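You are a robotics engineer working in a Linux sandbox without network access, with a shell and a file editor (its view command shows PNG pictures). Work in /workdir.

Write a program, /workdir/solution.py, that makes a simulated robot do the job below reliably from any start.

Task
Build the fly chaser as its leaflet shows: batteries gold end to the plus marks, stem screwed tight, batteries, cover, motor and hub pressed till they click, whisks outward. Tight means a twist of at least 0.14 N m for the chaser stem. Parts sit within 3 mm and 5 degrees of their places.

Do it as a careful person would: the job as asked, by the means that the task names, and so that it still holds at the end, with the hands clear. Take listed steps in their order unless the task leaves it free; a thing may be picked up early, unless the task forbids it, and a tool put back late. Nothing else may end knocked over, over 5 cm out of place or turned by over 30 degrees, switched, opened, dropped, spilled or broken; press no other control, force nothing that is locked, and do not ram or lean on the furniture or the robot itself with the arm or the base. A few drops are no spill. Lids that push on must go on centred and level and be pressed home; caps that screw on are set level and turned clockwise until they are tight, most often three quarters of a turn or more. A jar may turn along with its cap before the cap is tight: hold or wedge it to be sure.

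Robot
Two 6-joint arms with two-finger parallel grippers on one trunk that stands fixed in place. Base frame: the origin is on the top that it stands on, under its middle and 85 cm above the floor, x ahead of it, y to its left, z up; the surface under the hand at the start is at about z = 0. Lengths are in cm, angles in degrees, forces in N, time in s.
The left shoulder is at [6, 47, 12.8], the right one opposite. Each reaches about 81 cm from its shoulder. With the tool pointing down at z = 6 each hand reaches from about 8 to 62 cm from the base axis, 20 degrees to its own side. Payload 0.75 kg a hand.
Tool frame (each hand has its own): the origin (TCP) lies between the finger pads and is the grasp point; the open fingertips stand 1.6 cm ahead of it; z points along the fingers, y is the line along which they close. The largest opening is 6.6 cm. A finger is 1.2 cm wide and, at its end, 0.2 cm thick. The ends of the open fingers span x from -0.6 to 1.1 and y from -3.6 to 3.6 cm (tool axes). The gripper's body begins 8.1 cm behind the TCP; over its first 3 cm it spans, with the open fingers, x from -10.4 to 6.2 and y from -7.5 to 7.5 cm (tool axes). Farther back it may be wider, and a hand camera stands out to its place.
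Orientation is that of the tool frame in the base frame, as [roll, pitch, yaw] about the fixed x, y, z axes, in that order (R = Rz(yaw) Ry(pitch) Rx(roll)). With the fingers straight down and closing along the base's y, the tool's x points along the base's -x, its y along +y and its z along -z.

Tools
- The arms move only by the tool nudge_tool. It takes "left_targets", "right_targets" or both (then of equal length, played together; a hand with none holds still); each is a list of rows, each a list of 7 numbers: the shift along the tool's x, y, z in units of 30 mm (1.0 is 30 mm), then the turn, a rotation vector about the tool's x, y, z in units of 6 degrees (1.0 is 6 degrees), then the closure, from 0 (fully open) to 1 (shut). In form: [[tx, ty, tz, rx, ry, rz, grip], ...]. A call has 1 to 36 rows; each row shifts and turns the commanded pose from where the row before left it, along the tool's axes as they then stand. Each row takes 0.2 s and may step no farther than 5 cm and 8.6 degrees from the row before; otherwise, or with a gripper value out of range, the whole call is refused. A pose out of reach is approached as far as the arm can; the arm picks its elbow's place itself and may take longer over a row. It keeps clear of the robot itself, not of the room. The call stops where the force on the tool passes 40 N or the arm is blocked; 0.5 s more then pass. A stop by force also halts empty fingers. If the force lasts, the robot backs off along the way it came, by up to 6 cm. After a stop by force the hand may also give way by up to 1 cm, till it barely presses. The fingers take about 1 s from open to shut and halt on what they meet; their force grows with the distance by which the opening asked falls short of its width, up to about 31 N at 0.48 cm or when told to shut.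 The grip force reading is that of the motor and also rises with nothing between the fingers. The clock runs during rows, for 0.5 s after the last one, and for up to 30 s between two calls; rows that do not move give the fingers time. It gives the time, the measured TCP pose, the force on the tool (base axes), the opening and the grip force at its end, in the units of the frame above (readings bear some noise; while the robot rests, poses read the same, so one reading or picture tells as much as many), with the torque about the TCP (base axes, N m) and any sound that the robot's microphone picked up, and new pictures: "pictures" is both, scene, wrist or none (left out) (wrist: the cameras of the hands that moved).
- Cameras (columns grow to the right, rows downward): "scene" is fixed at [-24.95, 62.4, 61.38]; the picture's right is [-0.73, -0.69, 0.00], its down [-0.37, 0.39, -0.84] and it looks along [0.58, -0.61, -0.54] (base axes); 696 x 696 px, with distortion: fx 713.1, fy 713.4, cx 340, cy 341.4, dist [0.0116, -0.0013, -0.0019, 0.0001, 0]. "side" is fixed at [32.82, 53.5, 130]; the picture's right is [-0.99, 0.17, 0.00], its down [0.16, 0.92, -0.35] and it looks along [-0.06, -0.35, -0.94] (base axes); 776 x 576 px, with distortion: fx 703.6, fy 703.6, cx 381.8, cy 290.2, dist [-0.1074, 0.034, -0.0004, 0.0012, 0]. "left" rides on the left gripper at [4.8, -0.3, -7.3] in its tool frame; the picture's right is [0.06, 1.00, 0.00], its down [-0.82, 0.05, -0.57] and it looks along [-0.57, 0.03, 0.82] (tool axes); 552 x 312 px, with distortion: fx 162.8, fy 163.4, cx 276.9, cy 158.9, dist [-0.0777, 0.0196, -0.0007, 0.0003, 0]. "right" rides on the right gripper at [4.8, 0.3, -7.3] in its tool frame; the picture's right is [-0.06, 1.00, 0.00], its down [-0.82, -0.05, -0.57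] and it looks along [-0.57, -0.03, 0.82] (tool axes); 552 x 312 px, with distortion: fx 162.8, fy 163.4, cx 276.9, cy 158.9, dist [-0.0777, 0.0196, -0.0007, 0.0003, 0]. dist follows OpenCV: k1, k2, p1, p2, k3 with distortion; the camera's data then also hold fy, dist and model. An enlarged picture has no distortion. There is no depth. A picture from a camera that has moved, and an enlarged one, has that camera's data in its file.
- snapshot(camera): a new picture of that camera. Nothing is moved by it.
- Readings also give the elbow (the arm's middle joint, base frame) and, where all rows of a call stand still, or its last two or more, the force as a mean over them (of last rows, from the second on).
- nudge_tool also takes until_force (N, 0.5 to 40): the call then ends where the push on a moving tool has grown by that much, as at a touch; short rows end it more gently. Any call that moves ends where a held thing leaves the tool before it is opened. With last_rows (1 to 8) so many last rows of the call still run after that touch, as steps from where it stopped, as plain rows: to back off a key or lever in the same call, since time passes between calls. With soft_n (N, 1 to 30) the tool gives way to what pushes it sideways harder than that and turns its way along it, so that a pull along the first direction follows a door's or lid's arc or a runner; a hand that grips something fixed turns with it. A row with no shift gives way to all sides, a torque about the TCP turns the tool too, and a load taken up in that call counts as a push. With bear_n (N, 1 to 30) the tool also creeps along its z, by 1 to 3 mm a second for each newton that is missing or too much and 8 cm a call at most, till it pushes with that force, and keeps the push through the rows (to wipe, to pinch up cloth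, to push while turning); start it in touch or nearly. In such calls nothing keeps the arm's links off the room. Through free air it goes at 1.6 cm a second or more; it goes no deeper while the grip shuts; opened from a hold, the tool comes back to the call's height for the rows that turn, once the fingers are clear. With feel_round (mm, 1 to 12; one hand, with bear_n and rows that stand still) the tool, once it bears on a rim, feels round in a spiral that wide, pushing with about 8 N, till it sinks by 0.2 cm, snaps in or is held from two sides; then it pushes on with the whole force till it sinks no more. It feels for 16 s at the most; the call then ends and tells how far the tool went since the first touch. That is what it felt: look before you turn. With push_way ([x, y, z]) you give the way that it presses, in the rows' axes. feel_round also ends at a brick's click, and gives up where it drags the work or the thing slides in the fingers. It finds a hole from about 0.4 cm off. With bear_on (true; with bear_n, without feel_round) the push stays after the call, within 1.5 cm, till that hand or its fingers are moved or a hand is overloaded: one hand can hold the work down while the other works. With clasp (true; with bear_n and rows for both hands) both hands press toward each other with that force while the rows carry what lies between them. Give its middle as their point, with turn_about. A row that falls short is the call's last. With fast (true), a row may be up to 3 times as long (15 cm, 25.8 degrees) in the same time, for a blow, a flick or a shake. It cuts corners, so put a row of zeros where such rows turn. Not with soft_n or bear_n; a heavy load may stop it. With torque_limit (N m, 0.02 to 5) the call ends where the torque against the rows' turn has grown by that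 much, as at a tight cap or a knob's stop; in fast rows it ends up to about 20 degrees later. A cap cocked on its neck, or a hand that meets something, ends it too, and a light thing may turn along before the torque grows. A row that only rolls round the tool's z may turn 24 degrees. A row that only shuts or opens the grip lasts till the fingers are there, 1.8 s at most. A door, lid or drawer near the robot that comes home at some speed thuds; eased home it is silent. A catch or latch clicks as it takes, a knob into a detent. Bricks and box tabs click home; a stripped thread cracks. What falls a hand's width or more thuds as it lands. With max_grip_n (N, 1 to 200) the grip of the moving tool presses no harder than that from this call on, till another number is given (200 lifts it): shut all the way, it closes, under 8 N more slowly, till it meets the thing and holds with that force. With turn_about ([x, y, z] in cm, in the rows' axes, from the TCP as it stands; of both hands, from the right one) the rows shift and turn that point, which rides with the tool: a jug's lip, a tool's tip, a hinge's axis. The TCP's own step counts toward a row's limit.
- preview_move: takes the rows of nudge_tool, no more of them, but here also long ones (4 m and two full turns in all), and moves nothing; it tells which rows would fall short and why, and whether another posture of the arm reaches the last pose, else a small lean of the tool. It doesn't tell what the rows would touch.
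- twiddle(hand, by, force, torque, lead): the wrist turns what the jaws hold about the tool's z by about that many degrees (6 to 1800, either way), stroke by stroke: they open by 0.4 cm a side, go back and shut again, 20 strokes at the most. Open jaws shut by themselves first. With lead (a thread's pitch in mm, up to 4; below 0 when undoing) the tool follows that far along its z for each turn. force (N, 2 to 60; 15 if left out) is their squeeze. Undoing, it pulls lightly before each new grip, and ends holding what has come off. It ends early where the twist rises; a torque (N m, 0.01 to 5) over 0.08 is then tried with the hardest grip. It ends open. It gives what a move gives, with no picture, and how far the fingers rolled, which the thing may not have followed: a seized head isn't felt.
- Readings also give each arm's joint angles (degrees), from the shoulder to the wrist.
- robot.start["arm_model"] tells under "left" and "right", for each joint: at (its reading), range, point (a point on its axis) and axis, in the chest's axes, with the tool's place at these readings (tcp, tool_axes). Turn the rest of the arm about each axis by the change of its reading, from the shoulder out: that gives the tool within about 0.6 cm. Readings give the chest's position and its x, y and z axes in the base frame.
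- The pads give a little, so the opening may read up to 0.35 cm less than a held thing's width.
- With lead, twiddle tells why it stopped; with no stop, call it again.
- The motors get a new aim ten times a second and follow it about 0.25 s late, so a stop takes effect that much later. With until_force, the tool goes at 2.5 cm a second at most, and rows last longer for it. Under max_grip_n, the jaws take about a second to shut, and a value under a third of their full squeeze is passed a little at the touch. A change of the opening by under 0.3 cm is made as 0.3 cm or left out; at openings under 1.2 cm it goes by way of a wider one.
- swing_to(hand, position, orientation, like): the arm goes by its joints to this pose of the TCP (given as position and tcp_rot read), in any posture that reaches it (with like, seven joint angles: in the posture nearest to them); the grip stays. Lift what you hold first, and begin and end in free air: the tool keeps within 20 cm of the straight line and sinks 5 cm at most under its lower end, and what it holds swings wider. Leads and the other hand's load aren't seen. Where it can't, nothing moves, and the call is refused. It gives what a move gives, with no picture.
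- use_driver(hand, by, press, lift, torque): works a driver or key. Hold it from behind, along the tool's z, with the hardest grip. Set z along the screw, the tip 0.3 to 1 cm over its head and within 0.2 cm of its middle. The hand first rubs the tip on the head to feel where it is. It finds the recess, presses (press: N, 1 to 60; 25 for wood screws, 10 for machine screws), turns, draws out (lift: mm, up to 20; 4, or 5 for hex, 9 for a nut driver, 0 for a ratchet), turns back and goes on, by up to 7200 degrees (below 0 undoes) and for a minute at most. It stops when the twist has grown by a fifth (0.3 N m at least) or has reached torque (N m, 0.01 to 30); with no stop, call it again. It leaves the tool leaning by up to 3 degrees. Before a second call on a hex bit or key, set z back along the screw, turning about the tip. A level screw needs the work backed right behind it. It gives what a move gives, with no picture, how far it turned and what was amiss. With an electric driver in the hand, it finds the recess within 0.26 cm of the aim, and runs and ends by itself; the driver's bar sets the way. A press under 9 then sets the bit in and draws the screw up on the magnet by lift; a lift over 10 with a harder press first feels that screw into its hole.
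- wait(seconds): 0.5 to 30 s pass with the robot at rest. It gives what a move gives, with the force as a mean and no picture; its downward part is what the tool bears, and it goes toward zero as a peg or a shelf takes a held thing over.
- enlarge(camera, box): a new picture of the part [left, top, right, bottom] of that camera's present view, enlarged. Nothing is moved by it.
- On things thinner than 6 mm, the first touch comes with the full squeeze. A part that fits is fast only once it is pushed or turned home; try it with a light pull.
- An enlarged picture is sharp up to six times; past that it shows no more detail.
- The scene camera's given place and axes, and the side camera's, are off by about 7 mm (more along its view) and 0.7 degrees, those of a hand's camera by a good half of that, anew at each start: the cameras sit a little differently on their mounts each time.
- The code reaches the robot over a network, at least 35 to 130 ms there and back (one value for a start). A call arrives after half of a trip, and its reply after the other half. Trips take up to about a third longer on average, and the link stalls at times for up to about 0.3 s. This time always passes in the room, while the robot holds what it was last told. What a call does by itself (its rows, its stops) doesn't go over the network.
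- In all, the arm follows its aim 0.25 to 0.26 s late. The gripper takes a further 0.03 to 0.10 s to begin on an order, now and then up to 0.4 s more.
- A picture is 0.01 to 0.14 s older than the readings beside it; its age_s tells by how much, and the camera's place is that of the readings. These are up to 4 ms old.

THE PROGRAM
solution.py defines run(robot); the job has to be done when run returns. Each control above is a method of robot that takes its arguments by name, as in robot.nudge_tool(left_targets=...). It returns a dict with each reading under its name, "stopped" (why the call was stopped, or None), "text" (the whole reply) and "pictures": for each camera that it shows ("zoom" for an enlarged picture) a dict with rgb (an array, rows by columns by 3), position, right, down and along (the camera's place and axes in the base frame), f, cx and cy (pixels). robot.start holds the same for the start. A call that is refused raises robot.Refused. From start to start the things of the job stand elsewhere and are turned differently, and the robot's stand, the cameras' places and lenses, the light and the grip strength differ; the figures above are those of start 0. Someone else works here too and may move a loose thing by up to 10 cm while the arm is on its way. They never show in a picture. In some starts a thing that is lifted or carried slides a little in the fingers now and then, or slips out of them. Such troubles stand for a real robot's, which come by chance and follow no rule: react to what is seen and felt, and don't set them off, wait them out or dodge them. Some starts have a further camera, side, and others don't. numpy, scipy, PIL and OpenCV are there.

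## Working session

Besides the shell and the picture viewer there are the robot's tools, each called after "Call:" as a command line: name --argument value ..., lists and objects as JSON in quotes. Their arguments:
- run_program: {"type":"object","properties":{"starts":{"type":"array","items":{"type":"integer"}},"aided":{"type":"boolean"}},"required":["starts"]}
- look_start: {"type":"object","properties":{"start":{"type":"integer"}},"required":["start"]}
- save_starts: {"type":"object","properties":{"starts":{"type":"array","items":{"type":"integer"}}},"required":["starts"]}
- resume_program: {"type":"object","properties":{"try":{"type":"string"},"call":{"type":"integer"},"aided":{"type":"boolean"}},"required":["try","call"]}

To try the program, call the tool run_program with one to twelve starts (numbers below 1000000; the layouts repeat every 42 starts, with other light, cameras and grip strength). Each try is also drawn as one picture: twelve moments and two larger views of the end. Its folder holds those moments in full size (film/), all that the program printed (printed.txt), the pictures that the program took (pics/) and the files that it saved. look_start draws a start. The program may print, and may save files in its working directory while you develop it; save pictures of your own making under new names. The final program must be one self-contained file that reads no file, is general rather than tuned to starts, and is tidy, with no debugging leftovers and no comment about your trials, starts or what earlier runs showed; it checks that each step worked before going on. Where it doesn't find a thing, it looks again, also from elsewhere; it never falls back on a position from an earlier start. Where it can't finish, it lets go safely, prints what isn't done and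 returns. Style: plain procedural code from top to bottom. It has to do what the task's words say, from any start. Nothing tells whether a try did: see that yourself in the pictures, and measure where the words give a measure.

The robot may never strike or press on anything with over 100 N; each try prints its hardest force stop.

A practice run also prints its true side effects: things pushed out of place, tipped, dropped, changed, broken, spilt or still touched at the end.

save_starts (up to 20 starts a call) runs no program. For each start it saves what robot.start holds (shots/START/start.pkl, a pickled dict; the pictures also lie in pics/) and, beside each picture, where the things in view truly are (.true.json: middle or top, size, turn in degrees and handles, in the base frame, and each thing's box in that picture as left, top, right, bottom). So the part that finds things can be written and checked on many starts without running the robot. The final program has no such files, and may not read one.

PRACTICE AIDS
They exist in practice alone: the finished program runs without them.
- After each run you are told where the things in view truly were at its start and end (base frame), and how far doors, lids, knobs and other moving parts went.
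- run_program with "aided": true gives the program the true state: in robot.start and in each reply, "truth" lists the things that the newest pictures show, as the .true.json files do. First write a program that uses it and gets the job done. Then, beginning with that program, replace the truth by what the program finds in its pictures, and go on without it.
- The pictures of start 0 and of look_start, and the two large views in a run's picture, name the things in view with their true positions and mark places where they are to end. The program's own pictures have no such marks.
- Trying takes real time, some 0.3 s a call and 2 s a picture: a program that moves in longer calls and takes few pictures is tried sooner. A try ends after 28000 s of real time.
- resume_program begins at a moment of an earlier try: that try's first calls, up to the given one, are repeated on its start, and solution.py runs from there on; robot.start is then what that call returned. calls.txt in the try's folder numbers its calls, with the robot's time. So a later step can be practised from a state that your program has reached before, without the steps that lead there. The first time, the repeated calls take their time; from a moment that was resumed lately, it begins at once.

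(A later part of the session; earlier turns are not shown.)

View /tmp/m2.png

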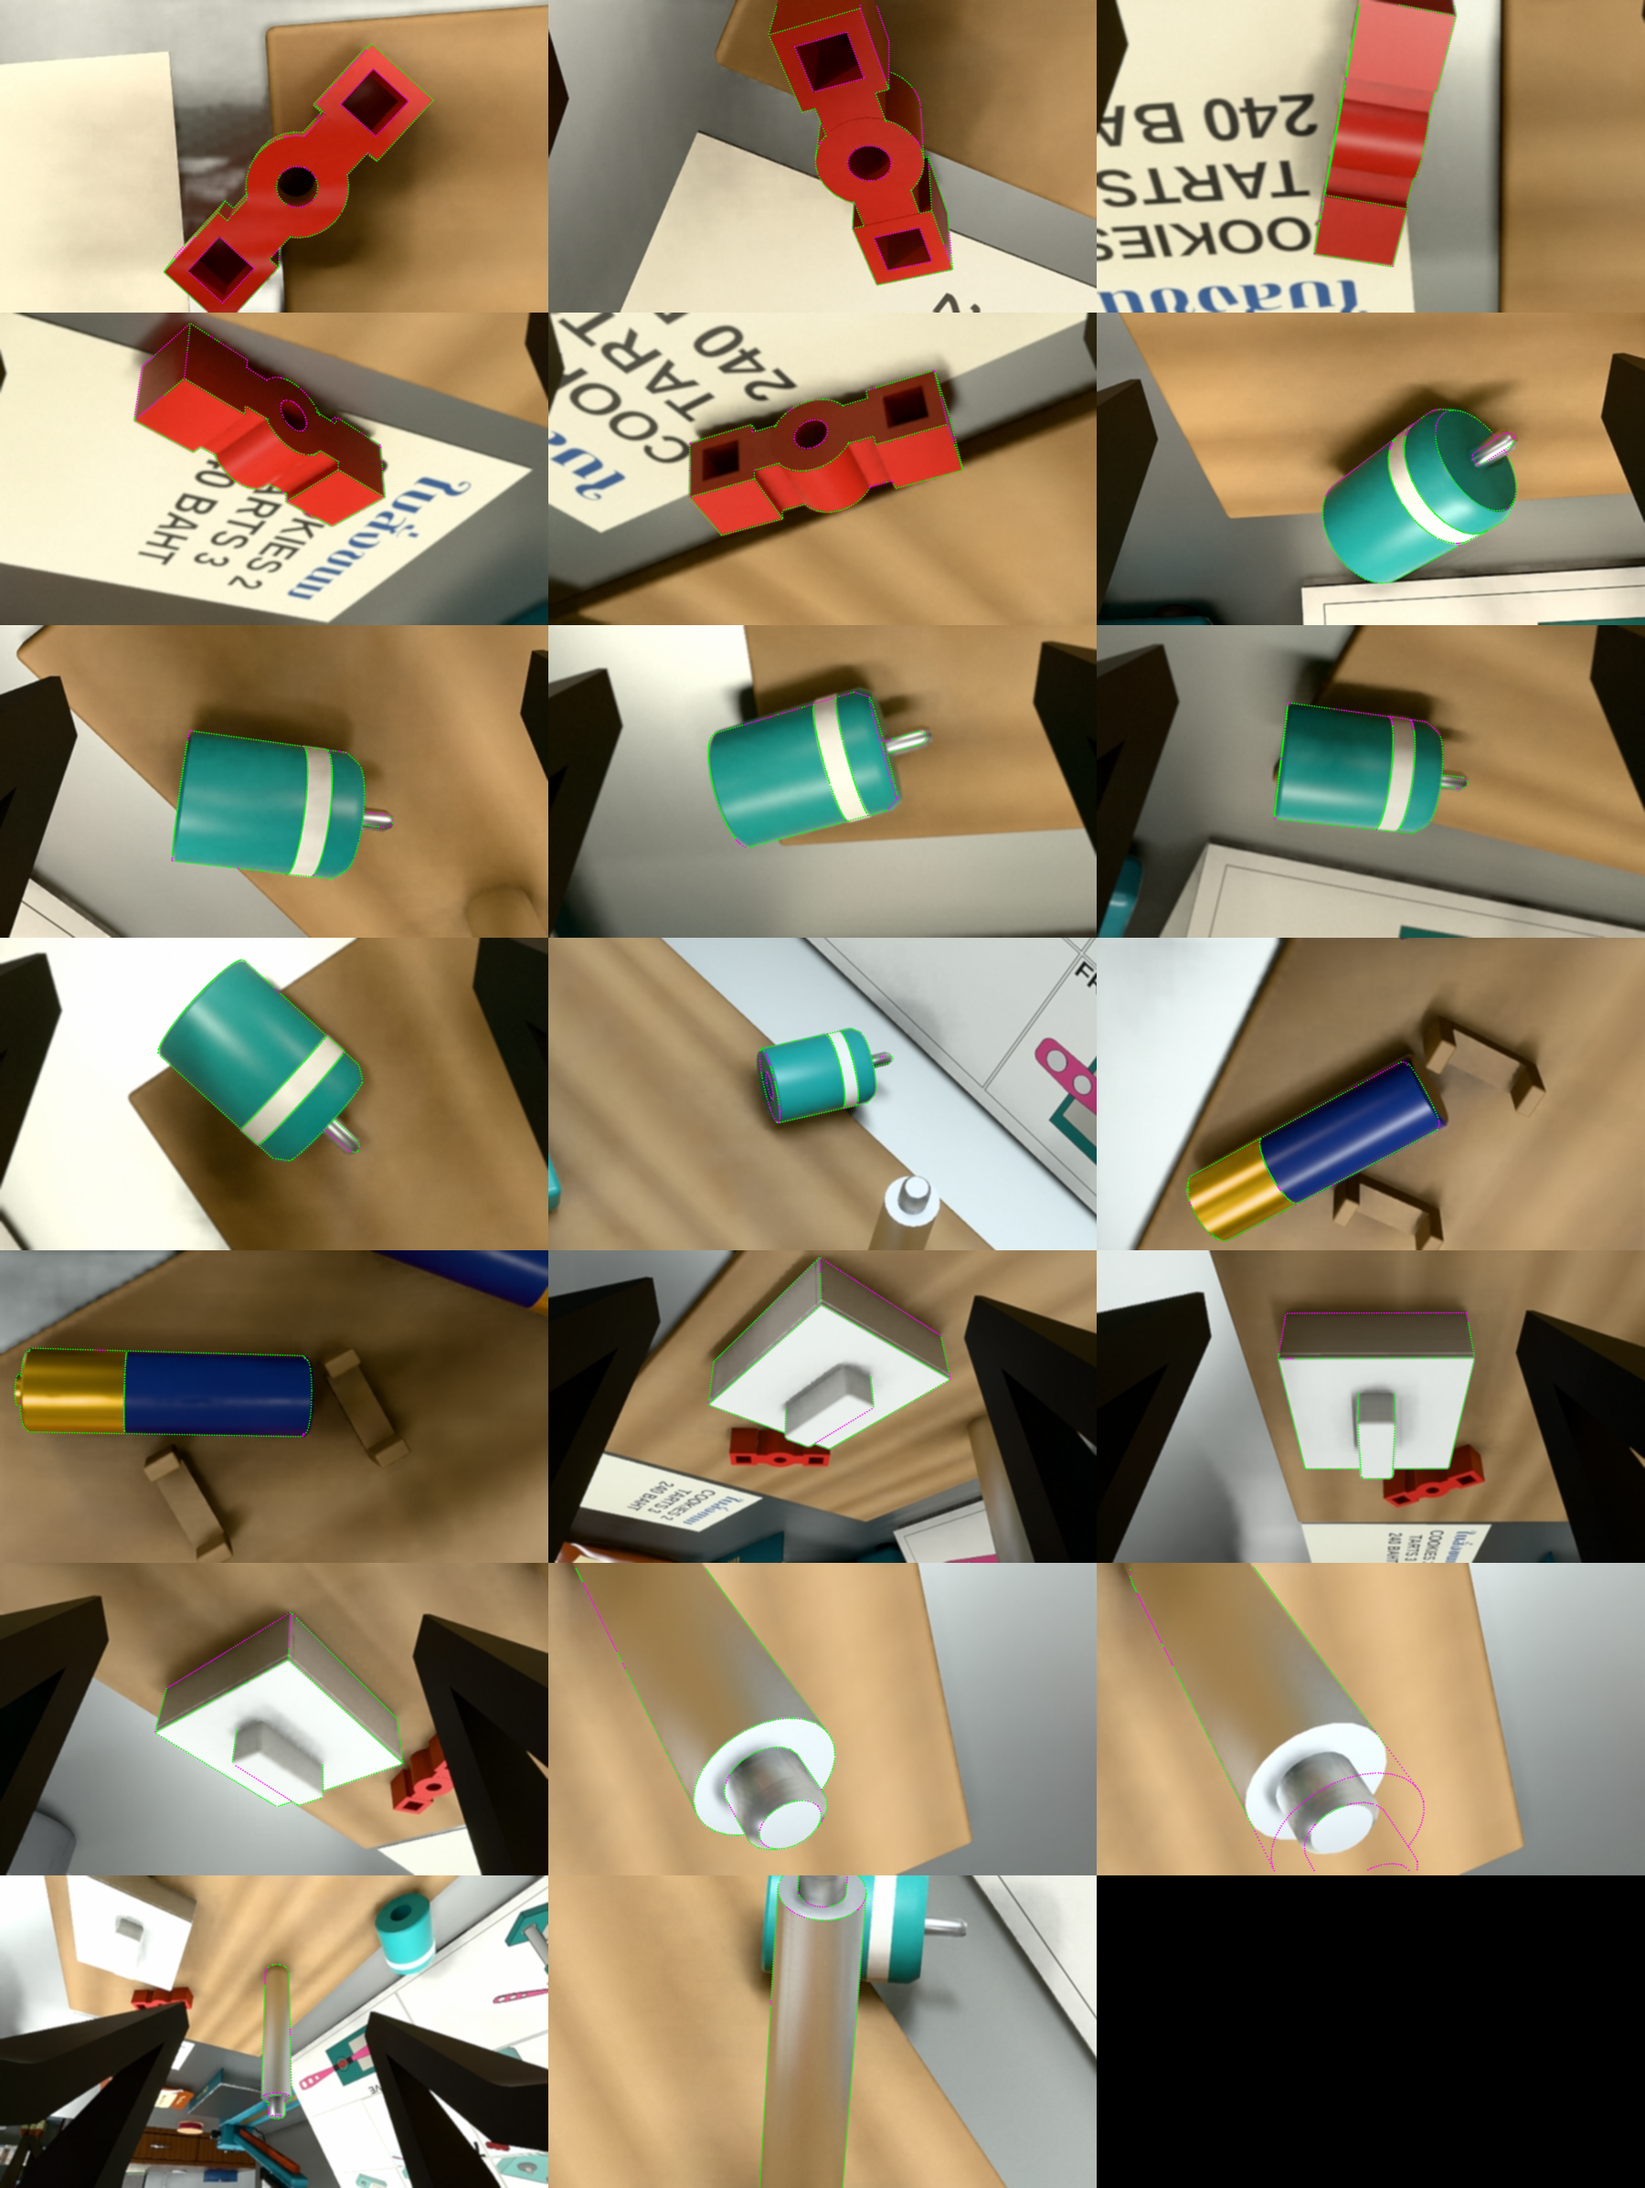

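View /tmp/m.png

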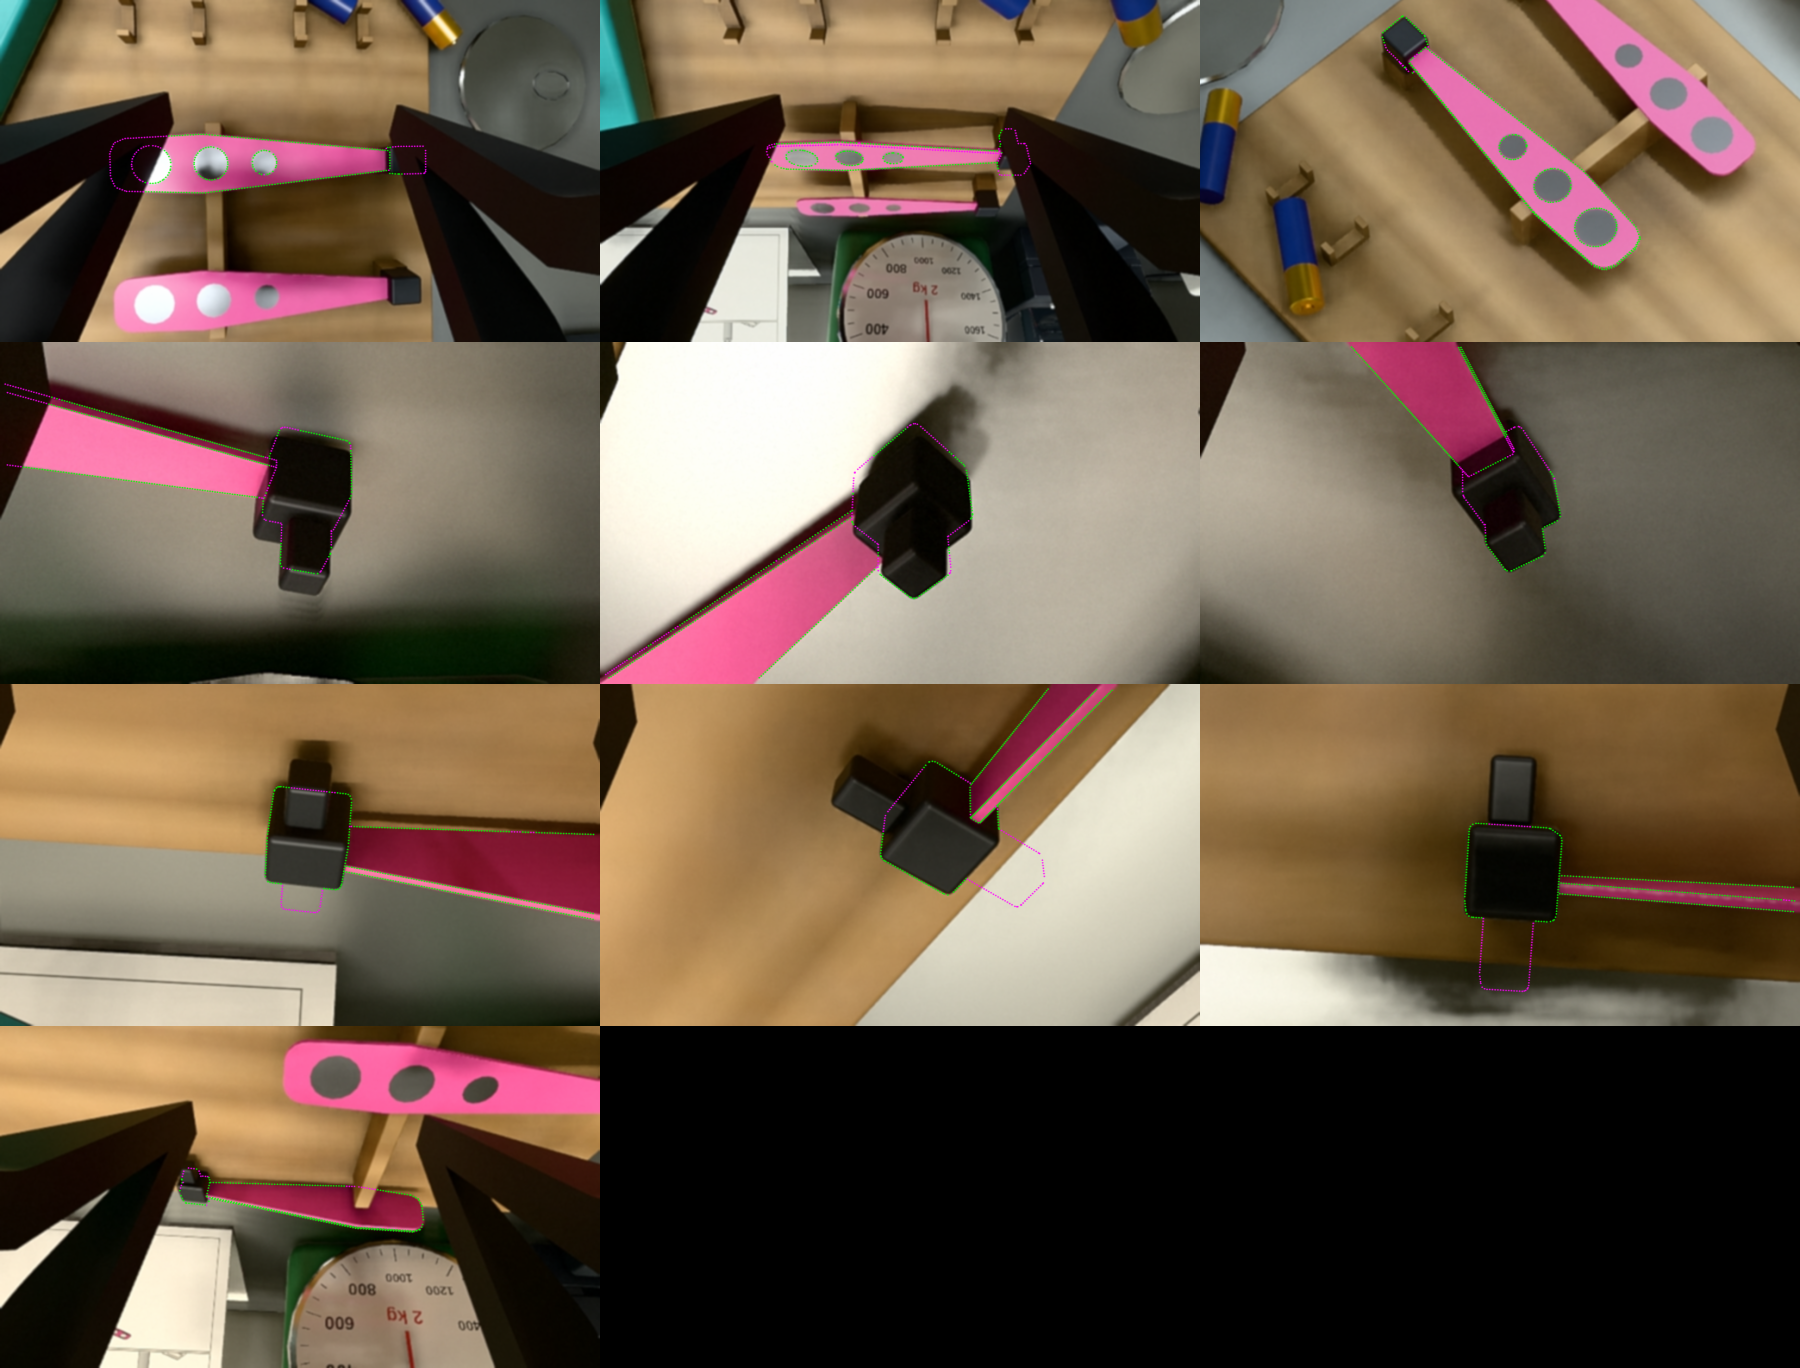

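```bash
cd /workdir && ls -la . src dev runs && cat src/a_math.py && cat src/c_fit.py
```

```text
.:
total 36
drwxr-xr-x  8 agent agent 4096 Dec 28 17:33 .
drwxr-xr-x 22 root  root  4096 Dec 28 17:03 ..
drwxr-xr-x  3 agent agent 4096 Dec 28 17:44 dev
drwxr-xr-x  2 agent agent 4096 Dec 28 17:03 pics
drwxr-xr-x  9 agent agent 4096 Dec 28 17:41 runs
drwxr-xr-x 44 agent agent 4096 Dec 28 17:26 shots
-rw-r--r--  1 agent agent 1915 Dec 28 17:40 solution.py
drwxr-xr-x  2 agent agent 4096 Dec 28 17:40 src
drwxr-xr-x  3 agent agent 4096 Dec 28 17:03 start0

dev:
total 52
drwxr-xr-x 3 agent agent 4096 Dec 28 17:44 .
drwxr-xr-x 8 agent agent 4096 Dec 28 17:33 ..
drwxr-xr-x 2 agent agent 4096 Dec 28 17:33 __pycache__
-rw-r--r-- 1 agent agent 4758 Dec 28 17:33 k0.py
-rw-r--r-- 1 agent agent 2269 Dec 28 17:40 m_base.py
-rw-r--r-- 1 agent agent 3175 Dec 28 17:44 m_finger.py
-rw-r--r-- 1 agent agent 4742 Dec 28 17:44 m_parts.py
-rw-r--r-- 1 agent agent  729 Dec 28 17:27 mont.py
-rw-r--r-- 1 agent agent 4929 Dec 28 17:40 shapes_p.py
-rw-r--r-- 1 agent agent  985 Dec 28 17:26 tab.py

runs:
total 36
drwxr-xr-x 9 agent agent 4096 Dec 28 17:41 .
drwxr-xr-x 8 agent agent 4096 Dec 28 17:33 ..
drwxr-xr-x 4 agent agent 4096 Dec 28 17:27 004_start2
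drwxr-xr-x 4 agent agent 4096 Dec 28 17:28 005_start22
drwxr-xr-x 4 agent agent 4096 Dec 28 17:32 006_start2
drwxr-xr-x 4 agent agent 4096 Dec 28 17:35 007_start2
drwxr-xr-x 4 agent agent 4096 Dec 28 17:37 008_start10
drwxr-xr-x 4 agent agent 4096 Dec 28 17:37 008_start40
drwxr-xr-x 4 agent agent 4096 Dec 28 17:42 009_start2

src:
total 24
drwxr-xr-x 2 agent agent  4096 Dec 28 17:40 .
drwxr-xr-x 8 agent agent  4096 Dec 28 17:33 ..
-rw-r--r-- 1 agent agent  1703 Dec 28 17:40 a_math.py
-rw-r--r-- 1 agent agent 11565 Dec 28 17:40 c_fit.py
import cv2
import numpy as np
from scipy.spatial import ConvexHull
from scipy.spatial.transform import Rotation

# ---------------------------------------------------------------------------
# Poses are 4 x 4 matrices; lengths are in cm and angles in degrees.
# ---------------------------------------------------------------------------

X, Y, Z = np.eye(3)


def rot(vector):
    return cv2.Rodrigues(np.radians(np.asarray(vector, float)))[0]


def rotvec(R):
    return np.degrees(Rotation.from_matrix(R[:3, :3]).as_rotvec())


def pose(R=None, p=(0, 0, 0)):
    T = np.eye(4)
    if R is not None:
        T[:3, :3] = R
    T[:3, 3] = p
    return T


def shift(*p):
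    return pose(None, np.ravel(p))


def turn(vector):
    return pose(rot(vector))


def inv(T):
    return pose(T[:3, :3].T, -T[:3, :3].T @ T[:3, 3])


def apply(T, points):
    return np.asarray(points, float) @ T[:3, :3].T + T[:3, 3]


def norm(v):
    return np.linalg.norm(v, axis=-1)


def unit(v):
    return np.asarray(v, float) / (norm(v)[..., None] + 1e-12)


def angle(a, b):
    return np.degrees(np.arccos(np.clip(unit(a) @ unit(b), -1, 1)))


def heading(v):
    return np.degrees(np.arctan2(v[1], v[0]))


def axes(x, z):
    """The rotation with this z axis whose x axis is nearest to x."""
    z = unit(z)
    y = unit(np.cross(z, x))
    return np.column_stack([np.cross(y, z), y, z])


def gap(A, B):
    """The shift and the turn, in world axes, that take pose A to pose B."""
    return np.r_[B[:3, 3] - A[:3, 3], rotvec(B[:3, :3] @ A[:3, :3].T)]


def moved(T, step):
    return pose(rot(step[3:]) @ T[:3, :3], T[:3, 3] + step[:3])


def ramp(v, low, high):
    return np.clip((v - low) / (high - low), 0, 1)


# ---------------------------------------------------------------------------
# Fitting the shapes to the edges in pictures
# ---------------------------------------------------------------------------

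def project(view, points):
    """Pixels and depths of world points in a view."""
    c = apply(inv(view['T']), points)
    depth = c[..., 2]
    return c[..., :2] / np.maximum(depth, 0.3)[..., None] * view['f'] + view['c'], depth


def rays(view, pixels):
    """World directions through pixels, scaled to a depth of 1."""
    d = (np.asarray(pixels, float) - view['c']) / view['f']
    return np.concatenate([d, np.ones_like(d[..., :1])], -1) @ view['T'][:3, :3].T


def in_picture(view, pixels, margin=0):
    height, width = view['rgb'].shape[:2]
    return ((pixels > margin) & (pixels < [width - 1 - margin, height - 1 - margin])).all(-1)


def likeness(rgb, paint):
    """How well colours suit a paint, from 0 to 1."""
    r, g, b = np.moveaxis(rgb.astype(np.float32), -1, 0)
    top = np.maximum(np.maximum(r, g), b)
    scale = top + 12
    vivid = (top - np.minimum(np.minimum(r, g), b)) / scale
    if paint == TEAL:
        return ramp((np.minimum(g, b) - r) / scale, 0.08, 0.24) * ramp(abs(g - b) / scale, 0.36, 0.22) * ramp(top, 18, 40)
    if paint == RED:
        return ramp((r - g - 1.5 * np.maximum(g - b, 0)) / scale, 0.12, 0.34) * ramp((b - g) / scale, 0.17, 0.08)
    if paint == PINK:
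        return ramp((r - g) / scale, 0.1, 0.26) * ramp((b - g) / scale, 0.02, 0.11) * ramp(top, 25, 55)
    if paint == BLUE:
        return ramp((b - np.maximum(r, g)) / scale, 0.1, 0.3)
    if paint == GOLD:
        return ramp((g - b) / scale, 0.2, 0.42) * ramp((r - g) / scale, -0.05, 0.05) * ramp(top, 25, 60)
    if paint == BLACK:
        return ramp(top, 125, 65) * ramp(vivid * scale, 55, 25)
    if paint == WHITE:
        return ramp(top, 45, 120) * ramp(vivid, 0.42, 0.22)
    if paint == WOOD:
        return ramp((r - b) / scale, 0.1, 0.24) * ramp((g - b) / scale, 0.04, 0.12) * ramp((r - g) / scale, 0.0, 0.07)
    if paint == HOLE:
        return ramp(top, 190, 110)
    return np.full(top.shape, 0.6, np.float32)


def cast(shape, T, origin, directions):
    """Where rays first meet a shape: their depths and the solids that they meet."""
    origin = apply(inv(T), origin)
    directions = (directions @ T[:3, :3]).astype(np.float32)
    depth = np.full(len(directions), np.inf)
    solid = np.full(len(directions), -1)
    facing = np.zeros((len(directions), 3))
    to_balls = shape['balls'][:, :3] - origin
    along = unit(directions) @ to_balls.T
    near = norm(to_balls) ** 2 - along ** 2 < shape['balls'][:, 3] ** 2
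    for k in np.flatnonzero(near.any(0)):
        rows, planes = np.flatnonzero(near[:, k]), shape['planes'][k]
        slope = directions[rows] @ planes[:, :3].T + np.float32(1e-9)
        t = (-planes[:, 3] - planes[:, :3] @ origin).astype(np.float32) / slope
        enter = np.where(slope < 0, t, -np.inf)
        face = enter.argmax(1)
        enter = enter[np.arange(len(rows)), face]
        hit = (enter < np.where(slope > 0, t, np.inf).min(1)) & (enter > 0) & (enter < depth[rows])
        depth[rows[hit]], solid[rows[hit]], facing[rows[hit]] = enter[hit], k, planes[face[hit], :3]
    return depth, solid, facing @ T[:3, :3].T


def cast_all(bodies, origin, directions):
    """Depth, paint and surface normal of what rays meet first among the bodies."""
    depth = np.full(len(directions), np.inf)
    paint = np.full(len(directions), NOTHING)
    facing = np.zeros((len(directions), 3))
    for body in bodies:
        d, solid, n = cast(body['shape'], body['T'], origin, directions)
        hit = d < depth
        depth[hit], paint[hit], facing[hit] = d[hit], body['shape']['paint'][solid[hit]], n[hit]
    return depth, paint, facing


def outline(view, body, bodies, count):
    """Points on a body's visible edges, with the paints on both sides of them."""
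    shape, T, eye = body['shape'], body['T'], view['T'][:3, 3]
    ends = shape['points'][shape['edges']]
    front = np.einsum('ijk,ik->ij', shape['sides'], apply(inv(T), eye) - ends[:, 0]) > 0
    edge = np.flatnonzero((front[:, 0] != front[:, 1]) | (front.all(1) & shape['sharp']))
    px, depth = project(view, apply(T, ends[edge]))
    size = np.array(view['rgb'].shape[1::-1])
    length = norm(np.diff(np.clip(px, 0, size), axis=1)[:, 0]).clip(0, 1e4) * (depth.min(1) > 1)
    full = norm(px[:, 1] - px[:, 0]).clip(0, 4000) * (length > 0)
    spacing = max(length.sum() / count, 2.5)
    marks = np.arange(spacing / 2, full.sum(), spacing)
    which = np.searchsorted(np.cumsum(full), marks)
    part = (np.cumsum(full)[which] - marks) / full[which]
    edge, across = edge[which], unit(px[which, 1] - px[which, 0]) @ [[0, 1], [-1, 0]]
    local = ends[edge, 0] + part[:, None] * (ends[edge, 1] - ends[edge, 0])
    px, depth = project(view, apply(T, local))
    keep = in_picture(view, px, 4)
    edge, part, across, local, px, depth = (a[keep] for a in (edge, part, across, local, px, depth))
    looks = rays(view, np.concatenate([px, px - 2 * across, px + 2 * across]))
    d, paint, facing = (np.split(a, 3) for a in cast_all(bodies, eye, looks))
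    same = paint[1] == paint[2]
    with np.errstate(invalid='ignore'):
        crease = (np.sum(facing[1] * facing[2], 1) < 0.6) | (abs(d[1] - d[2]) > 0.8)
    keep = (d[0] > depth - 0.04) & (~same | (crease & (paint[1] != NOTHING) & (paint[1] != BLACK)))
    keep &= (paint[1] != HIDDEN) & (paint[2] != HIDDEN)
    return dict(edge=edge[keep], part=part[keep], local=local[keep], px=px[keep], across=across[keep],
                paints=np.column_stack(paint[1:])[keep])


def edge_scores(view, line, reach):
    """Adds to an outline where, and how clearly, fitting edges lie across it."""
    steps = np.arange(-reach - 4, reach + 5)
    grid = line['px'][:, None] + steps[None, :, None] * line['across'][:, None]
    along = (line['across'] @ [[0, 1], [-1, 0]])[:, None]
    colour = sum(cv2.remap(view['rgb'], (grid + k * along).astype(np.float32), None, cv2.INTER_LINEAR,
                           borderMode=cv2.BORDER_REPLICATE) for k in (-1, 0, 1)) / 3
    change = norm(colour[:, 2:] - colour[:, :-2])
    before, here, after = change[:, 2:-4], change[:, 3:-3], change[:, 4:-2]
    sides = (colour[:, 1:-7] + colour[:, 2:-6]) / 2, (colour[:, 6:-2] + colour[:, 7:-1]) / 2
    score = (here > before) * (here >= after) * here ** 2 / (here ** 2 + (6 + 0.05 * norm(colour[:, 4:-4])) ** 2)
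    for k in (0, 1):
        own, other = line['paints'][:, k], line['paints'][:, 1 - k]
        for paint in np.unique(own[own != NOTHING]):
            rows = own == paint
            score[rows] *= 0.03 + 0.97 * likeness(sides[k][rows], paint)
            rows &= other != paint
            score[rows] *= 1 - (0.85 if paint in PLAIN else 0.3) * likeness(sides[1 - k][rows], paint)
    score[line['paints'][:, 0] == line['paints'][:, 1]] *= 0.5
    line['score'] = score
    line['offset'] = steps[4:-4] + np.clip(0.5 * (after - before) / (2 * here - before - after + 1e-6), -0.5, 0.5)


def pull(view, body, line, blur):
    """How far each outline point is from the picture's edge, and how sure that is."""
    world = apply(body['T'], line['local'])
    px, depth = project(view, world)
    off = line['offset'] - np.sum((px - line['px']) * line['across'], 1)[:, None]
    weight = line['score'] * np.exp(-0.5 * (off / blur) ** 2)
    weight *= weight / (weight.max(1, keepdims=True) + 1e-9)
    total = weight.sum(1)
    slope = np.column_stack([line['across'] * view['f'], -np.sum(line['across'] * (px - view['c']), 1)])
    slope = slope / np.maximum(depth, 1)[:, None] @ view['T'][:3, :3].T
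    return (weight * off).sum(1) / (total + 1e-9), total / (total + 0.25), slope, world


def spread(shift_cm, turn_deg, R=np.eye(3)):
    """The information matrix of a pose that is known to so many cm and degrees along the axes of R."""
    both = np.kron(np.eye(2), R)
    return both @ np.diag(np.r_[np.ones(3) * shift_cm, np.ones(3) * turn_deg] ** -2.0) @ both.T


def best_slide(line, reach):
    """The shift in the picture that lays an outline best on the edges."""
    slides = np.mgrid[-reach:reach + 1:2, -reach:reach + 1:2].reshape(2, -1).T
    slides = slides[norm(slides) <= reach]
    score = cv2.blur(cv2.dilate(line['score'], np.ones((1, 5))), (5, 1))
    columns = np.rint(line['across'] @ slides.T).astype(int) + reach
    total = np.take_along_axis(score, columns, 1).sum(0)
    return slides[np.argmax(total * (1 - 0.15 * (norm(slides) / reach) ** 2))]


def fit(views, bodies, reach=12, rigs=(), count=260):
    """Moves the bodies that have an 'info', and the rigs that carry the views, till edges and shapes agree.

    Bodies with 'used' take part, the others only hide things.  Each used body gets a 'match' from 0 to 1."""
    used = [b for b in bodies if b.get('used', 'info' in b)]
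    free = [b for b in bodies if 'info' in b] + list(rigs)
    slot = {id(node): slice(6 * k, 6 * k + 6) for k, node in enumerate(free)}
    priors = [node.get('prior', node['T']) for node in free]
    mounts = [inv(v['rig']['T']) @ v['T'] if id(v.get('rig')) in slot else None for v in views]
    lines, H = [], np.zeros((6 * len(free),) * 2)
    for width in [w for w in (reach, reach // 2) if w > 7] + [6, 4]:
        lines = [(v, b, outline(v, b, bodies + v.get('hiders', []), count)) for v in views for b in used]
        lines = [entry for entry in lines if len(entry[2]['px']) > 3]
        for view, body, line in lines:
            edge_scores(view, line, width)
        for blur in np.geomspace(width / 2, max(width / 6, 0.9), 5 if free else 0):
            H, push = np.zeros((6 * len(free),) * 2), np.zeros(6 * len(free))
            for view, body, line in lines:
                error, weight, slope, world = pull(view, body, line, blur)
                J = np.zeros((len(error), len(push)))
                for node, sign in ((body, 1), (view.get('rig'), -1)):
                    if id(node) in slot:
                        J[:, slot[id(node)]] = sign * np.c_[slope, np.radians(np.cross(world - node['T'][:3, 3], slope))]
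                weight = weight / (0.6 * blur) ** 2 / np.sqrt(max(weight.sum() / 12, 1))
                H += J.T @ (J * weight[:, None])
                push += J.T @ (error * weight)
            for node, prior in zip(free, priors):
                H[slot[id(node)], slot[id(node)]] += node['info']
                push[slot[id(node)]] += node['info'] @ gap(node['T'], prior)
            step = np.linalg.solve(H, push)
            for node in free:
                node['T'] = moved(node['T'], step[slot[id(node)]])
            for view, mount in zip(views, mounts):
                if mount is not None:
                    view['T'] = view['rig']['T'] @ mount
    for body in used:
        sure = [pull(v, b, line, 1.2)[1] for v, b, line in lines if b is body]
        body['seen'] = sum(map(len, sure))
        body['match'] = np.mean(np.concatenate(sure)) / 0.8 if sure else 0.0
    for node in free:
        node['cov'] = np.linalg.inv(H)[slot[id(node)], slot[id(node)]]
    return lines


def slide_to(view, body, bodies, reach):
    """Shifts a body across the view to where its outline matches best."""
    line = outline(view, body, bodies + view.get('hiders', []), 200)
    if len(line['px']) > 5:
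        edge_scores(view, line, reach)
        depth = project(view, apply(body['T'], line['local']))[1].mean()
        body['T'] = shift(view['T'][:3, :2] @ best_slide(line, reach) * depth / view['f']) @ body['T']
```

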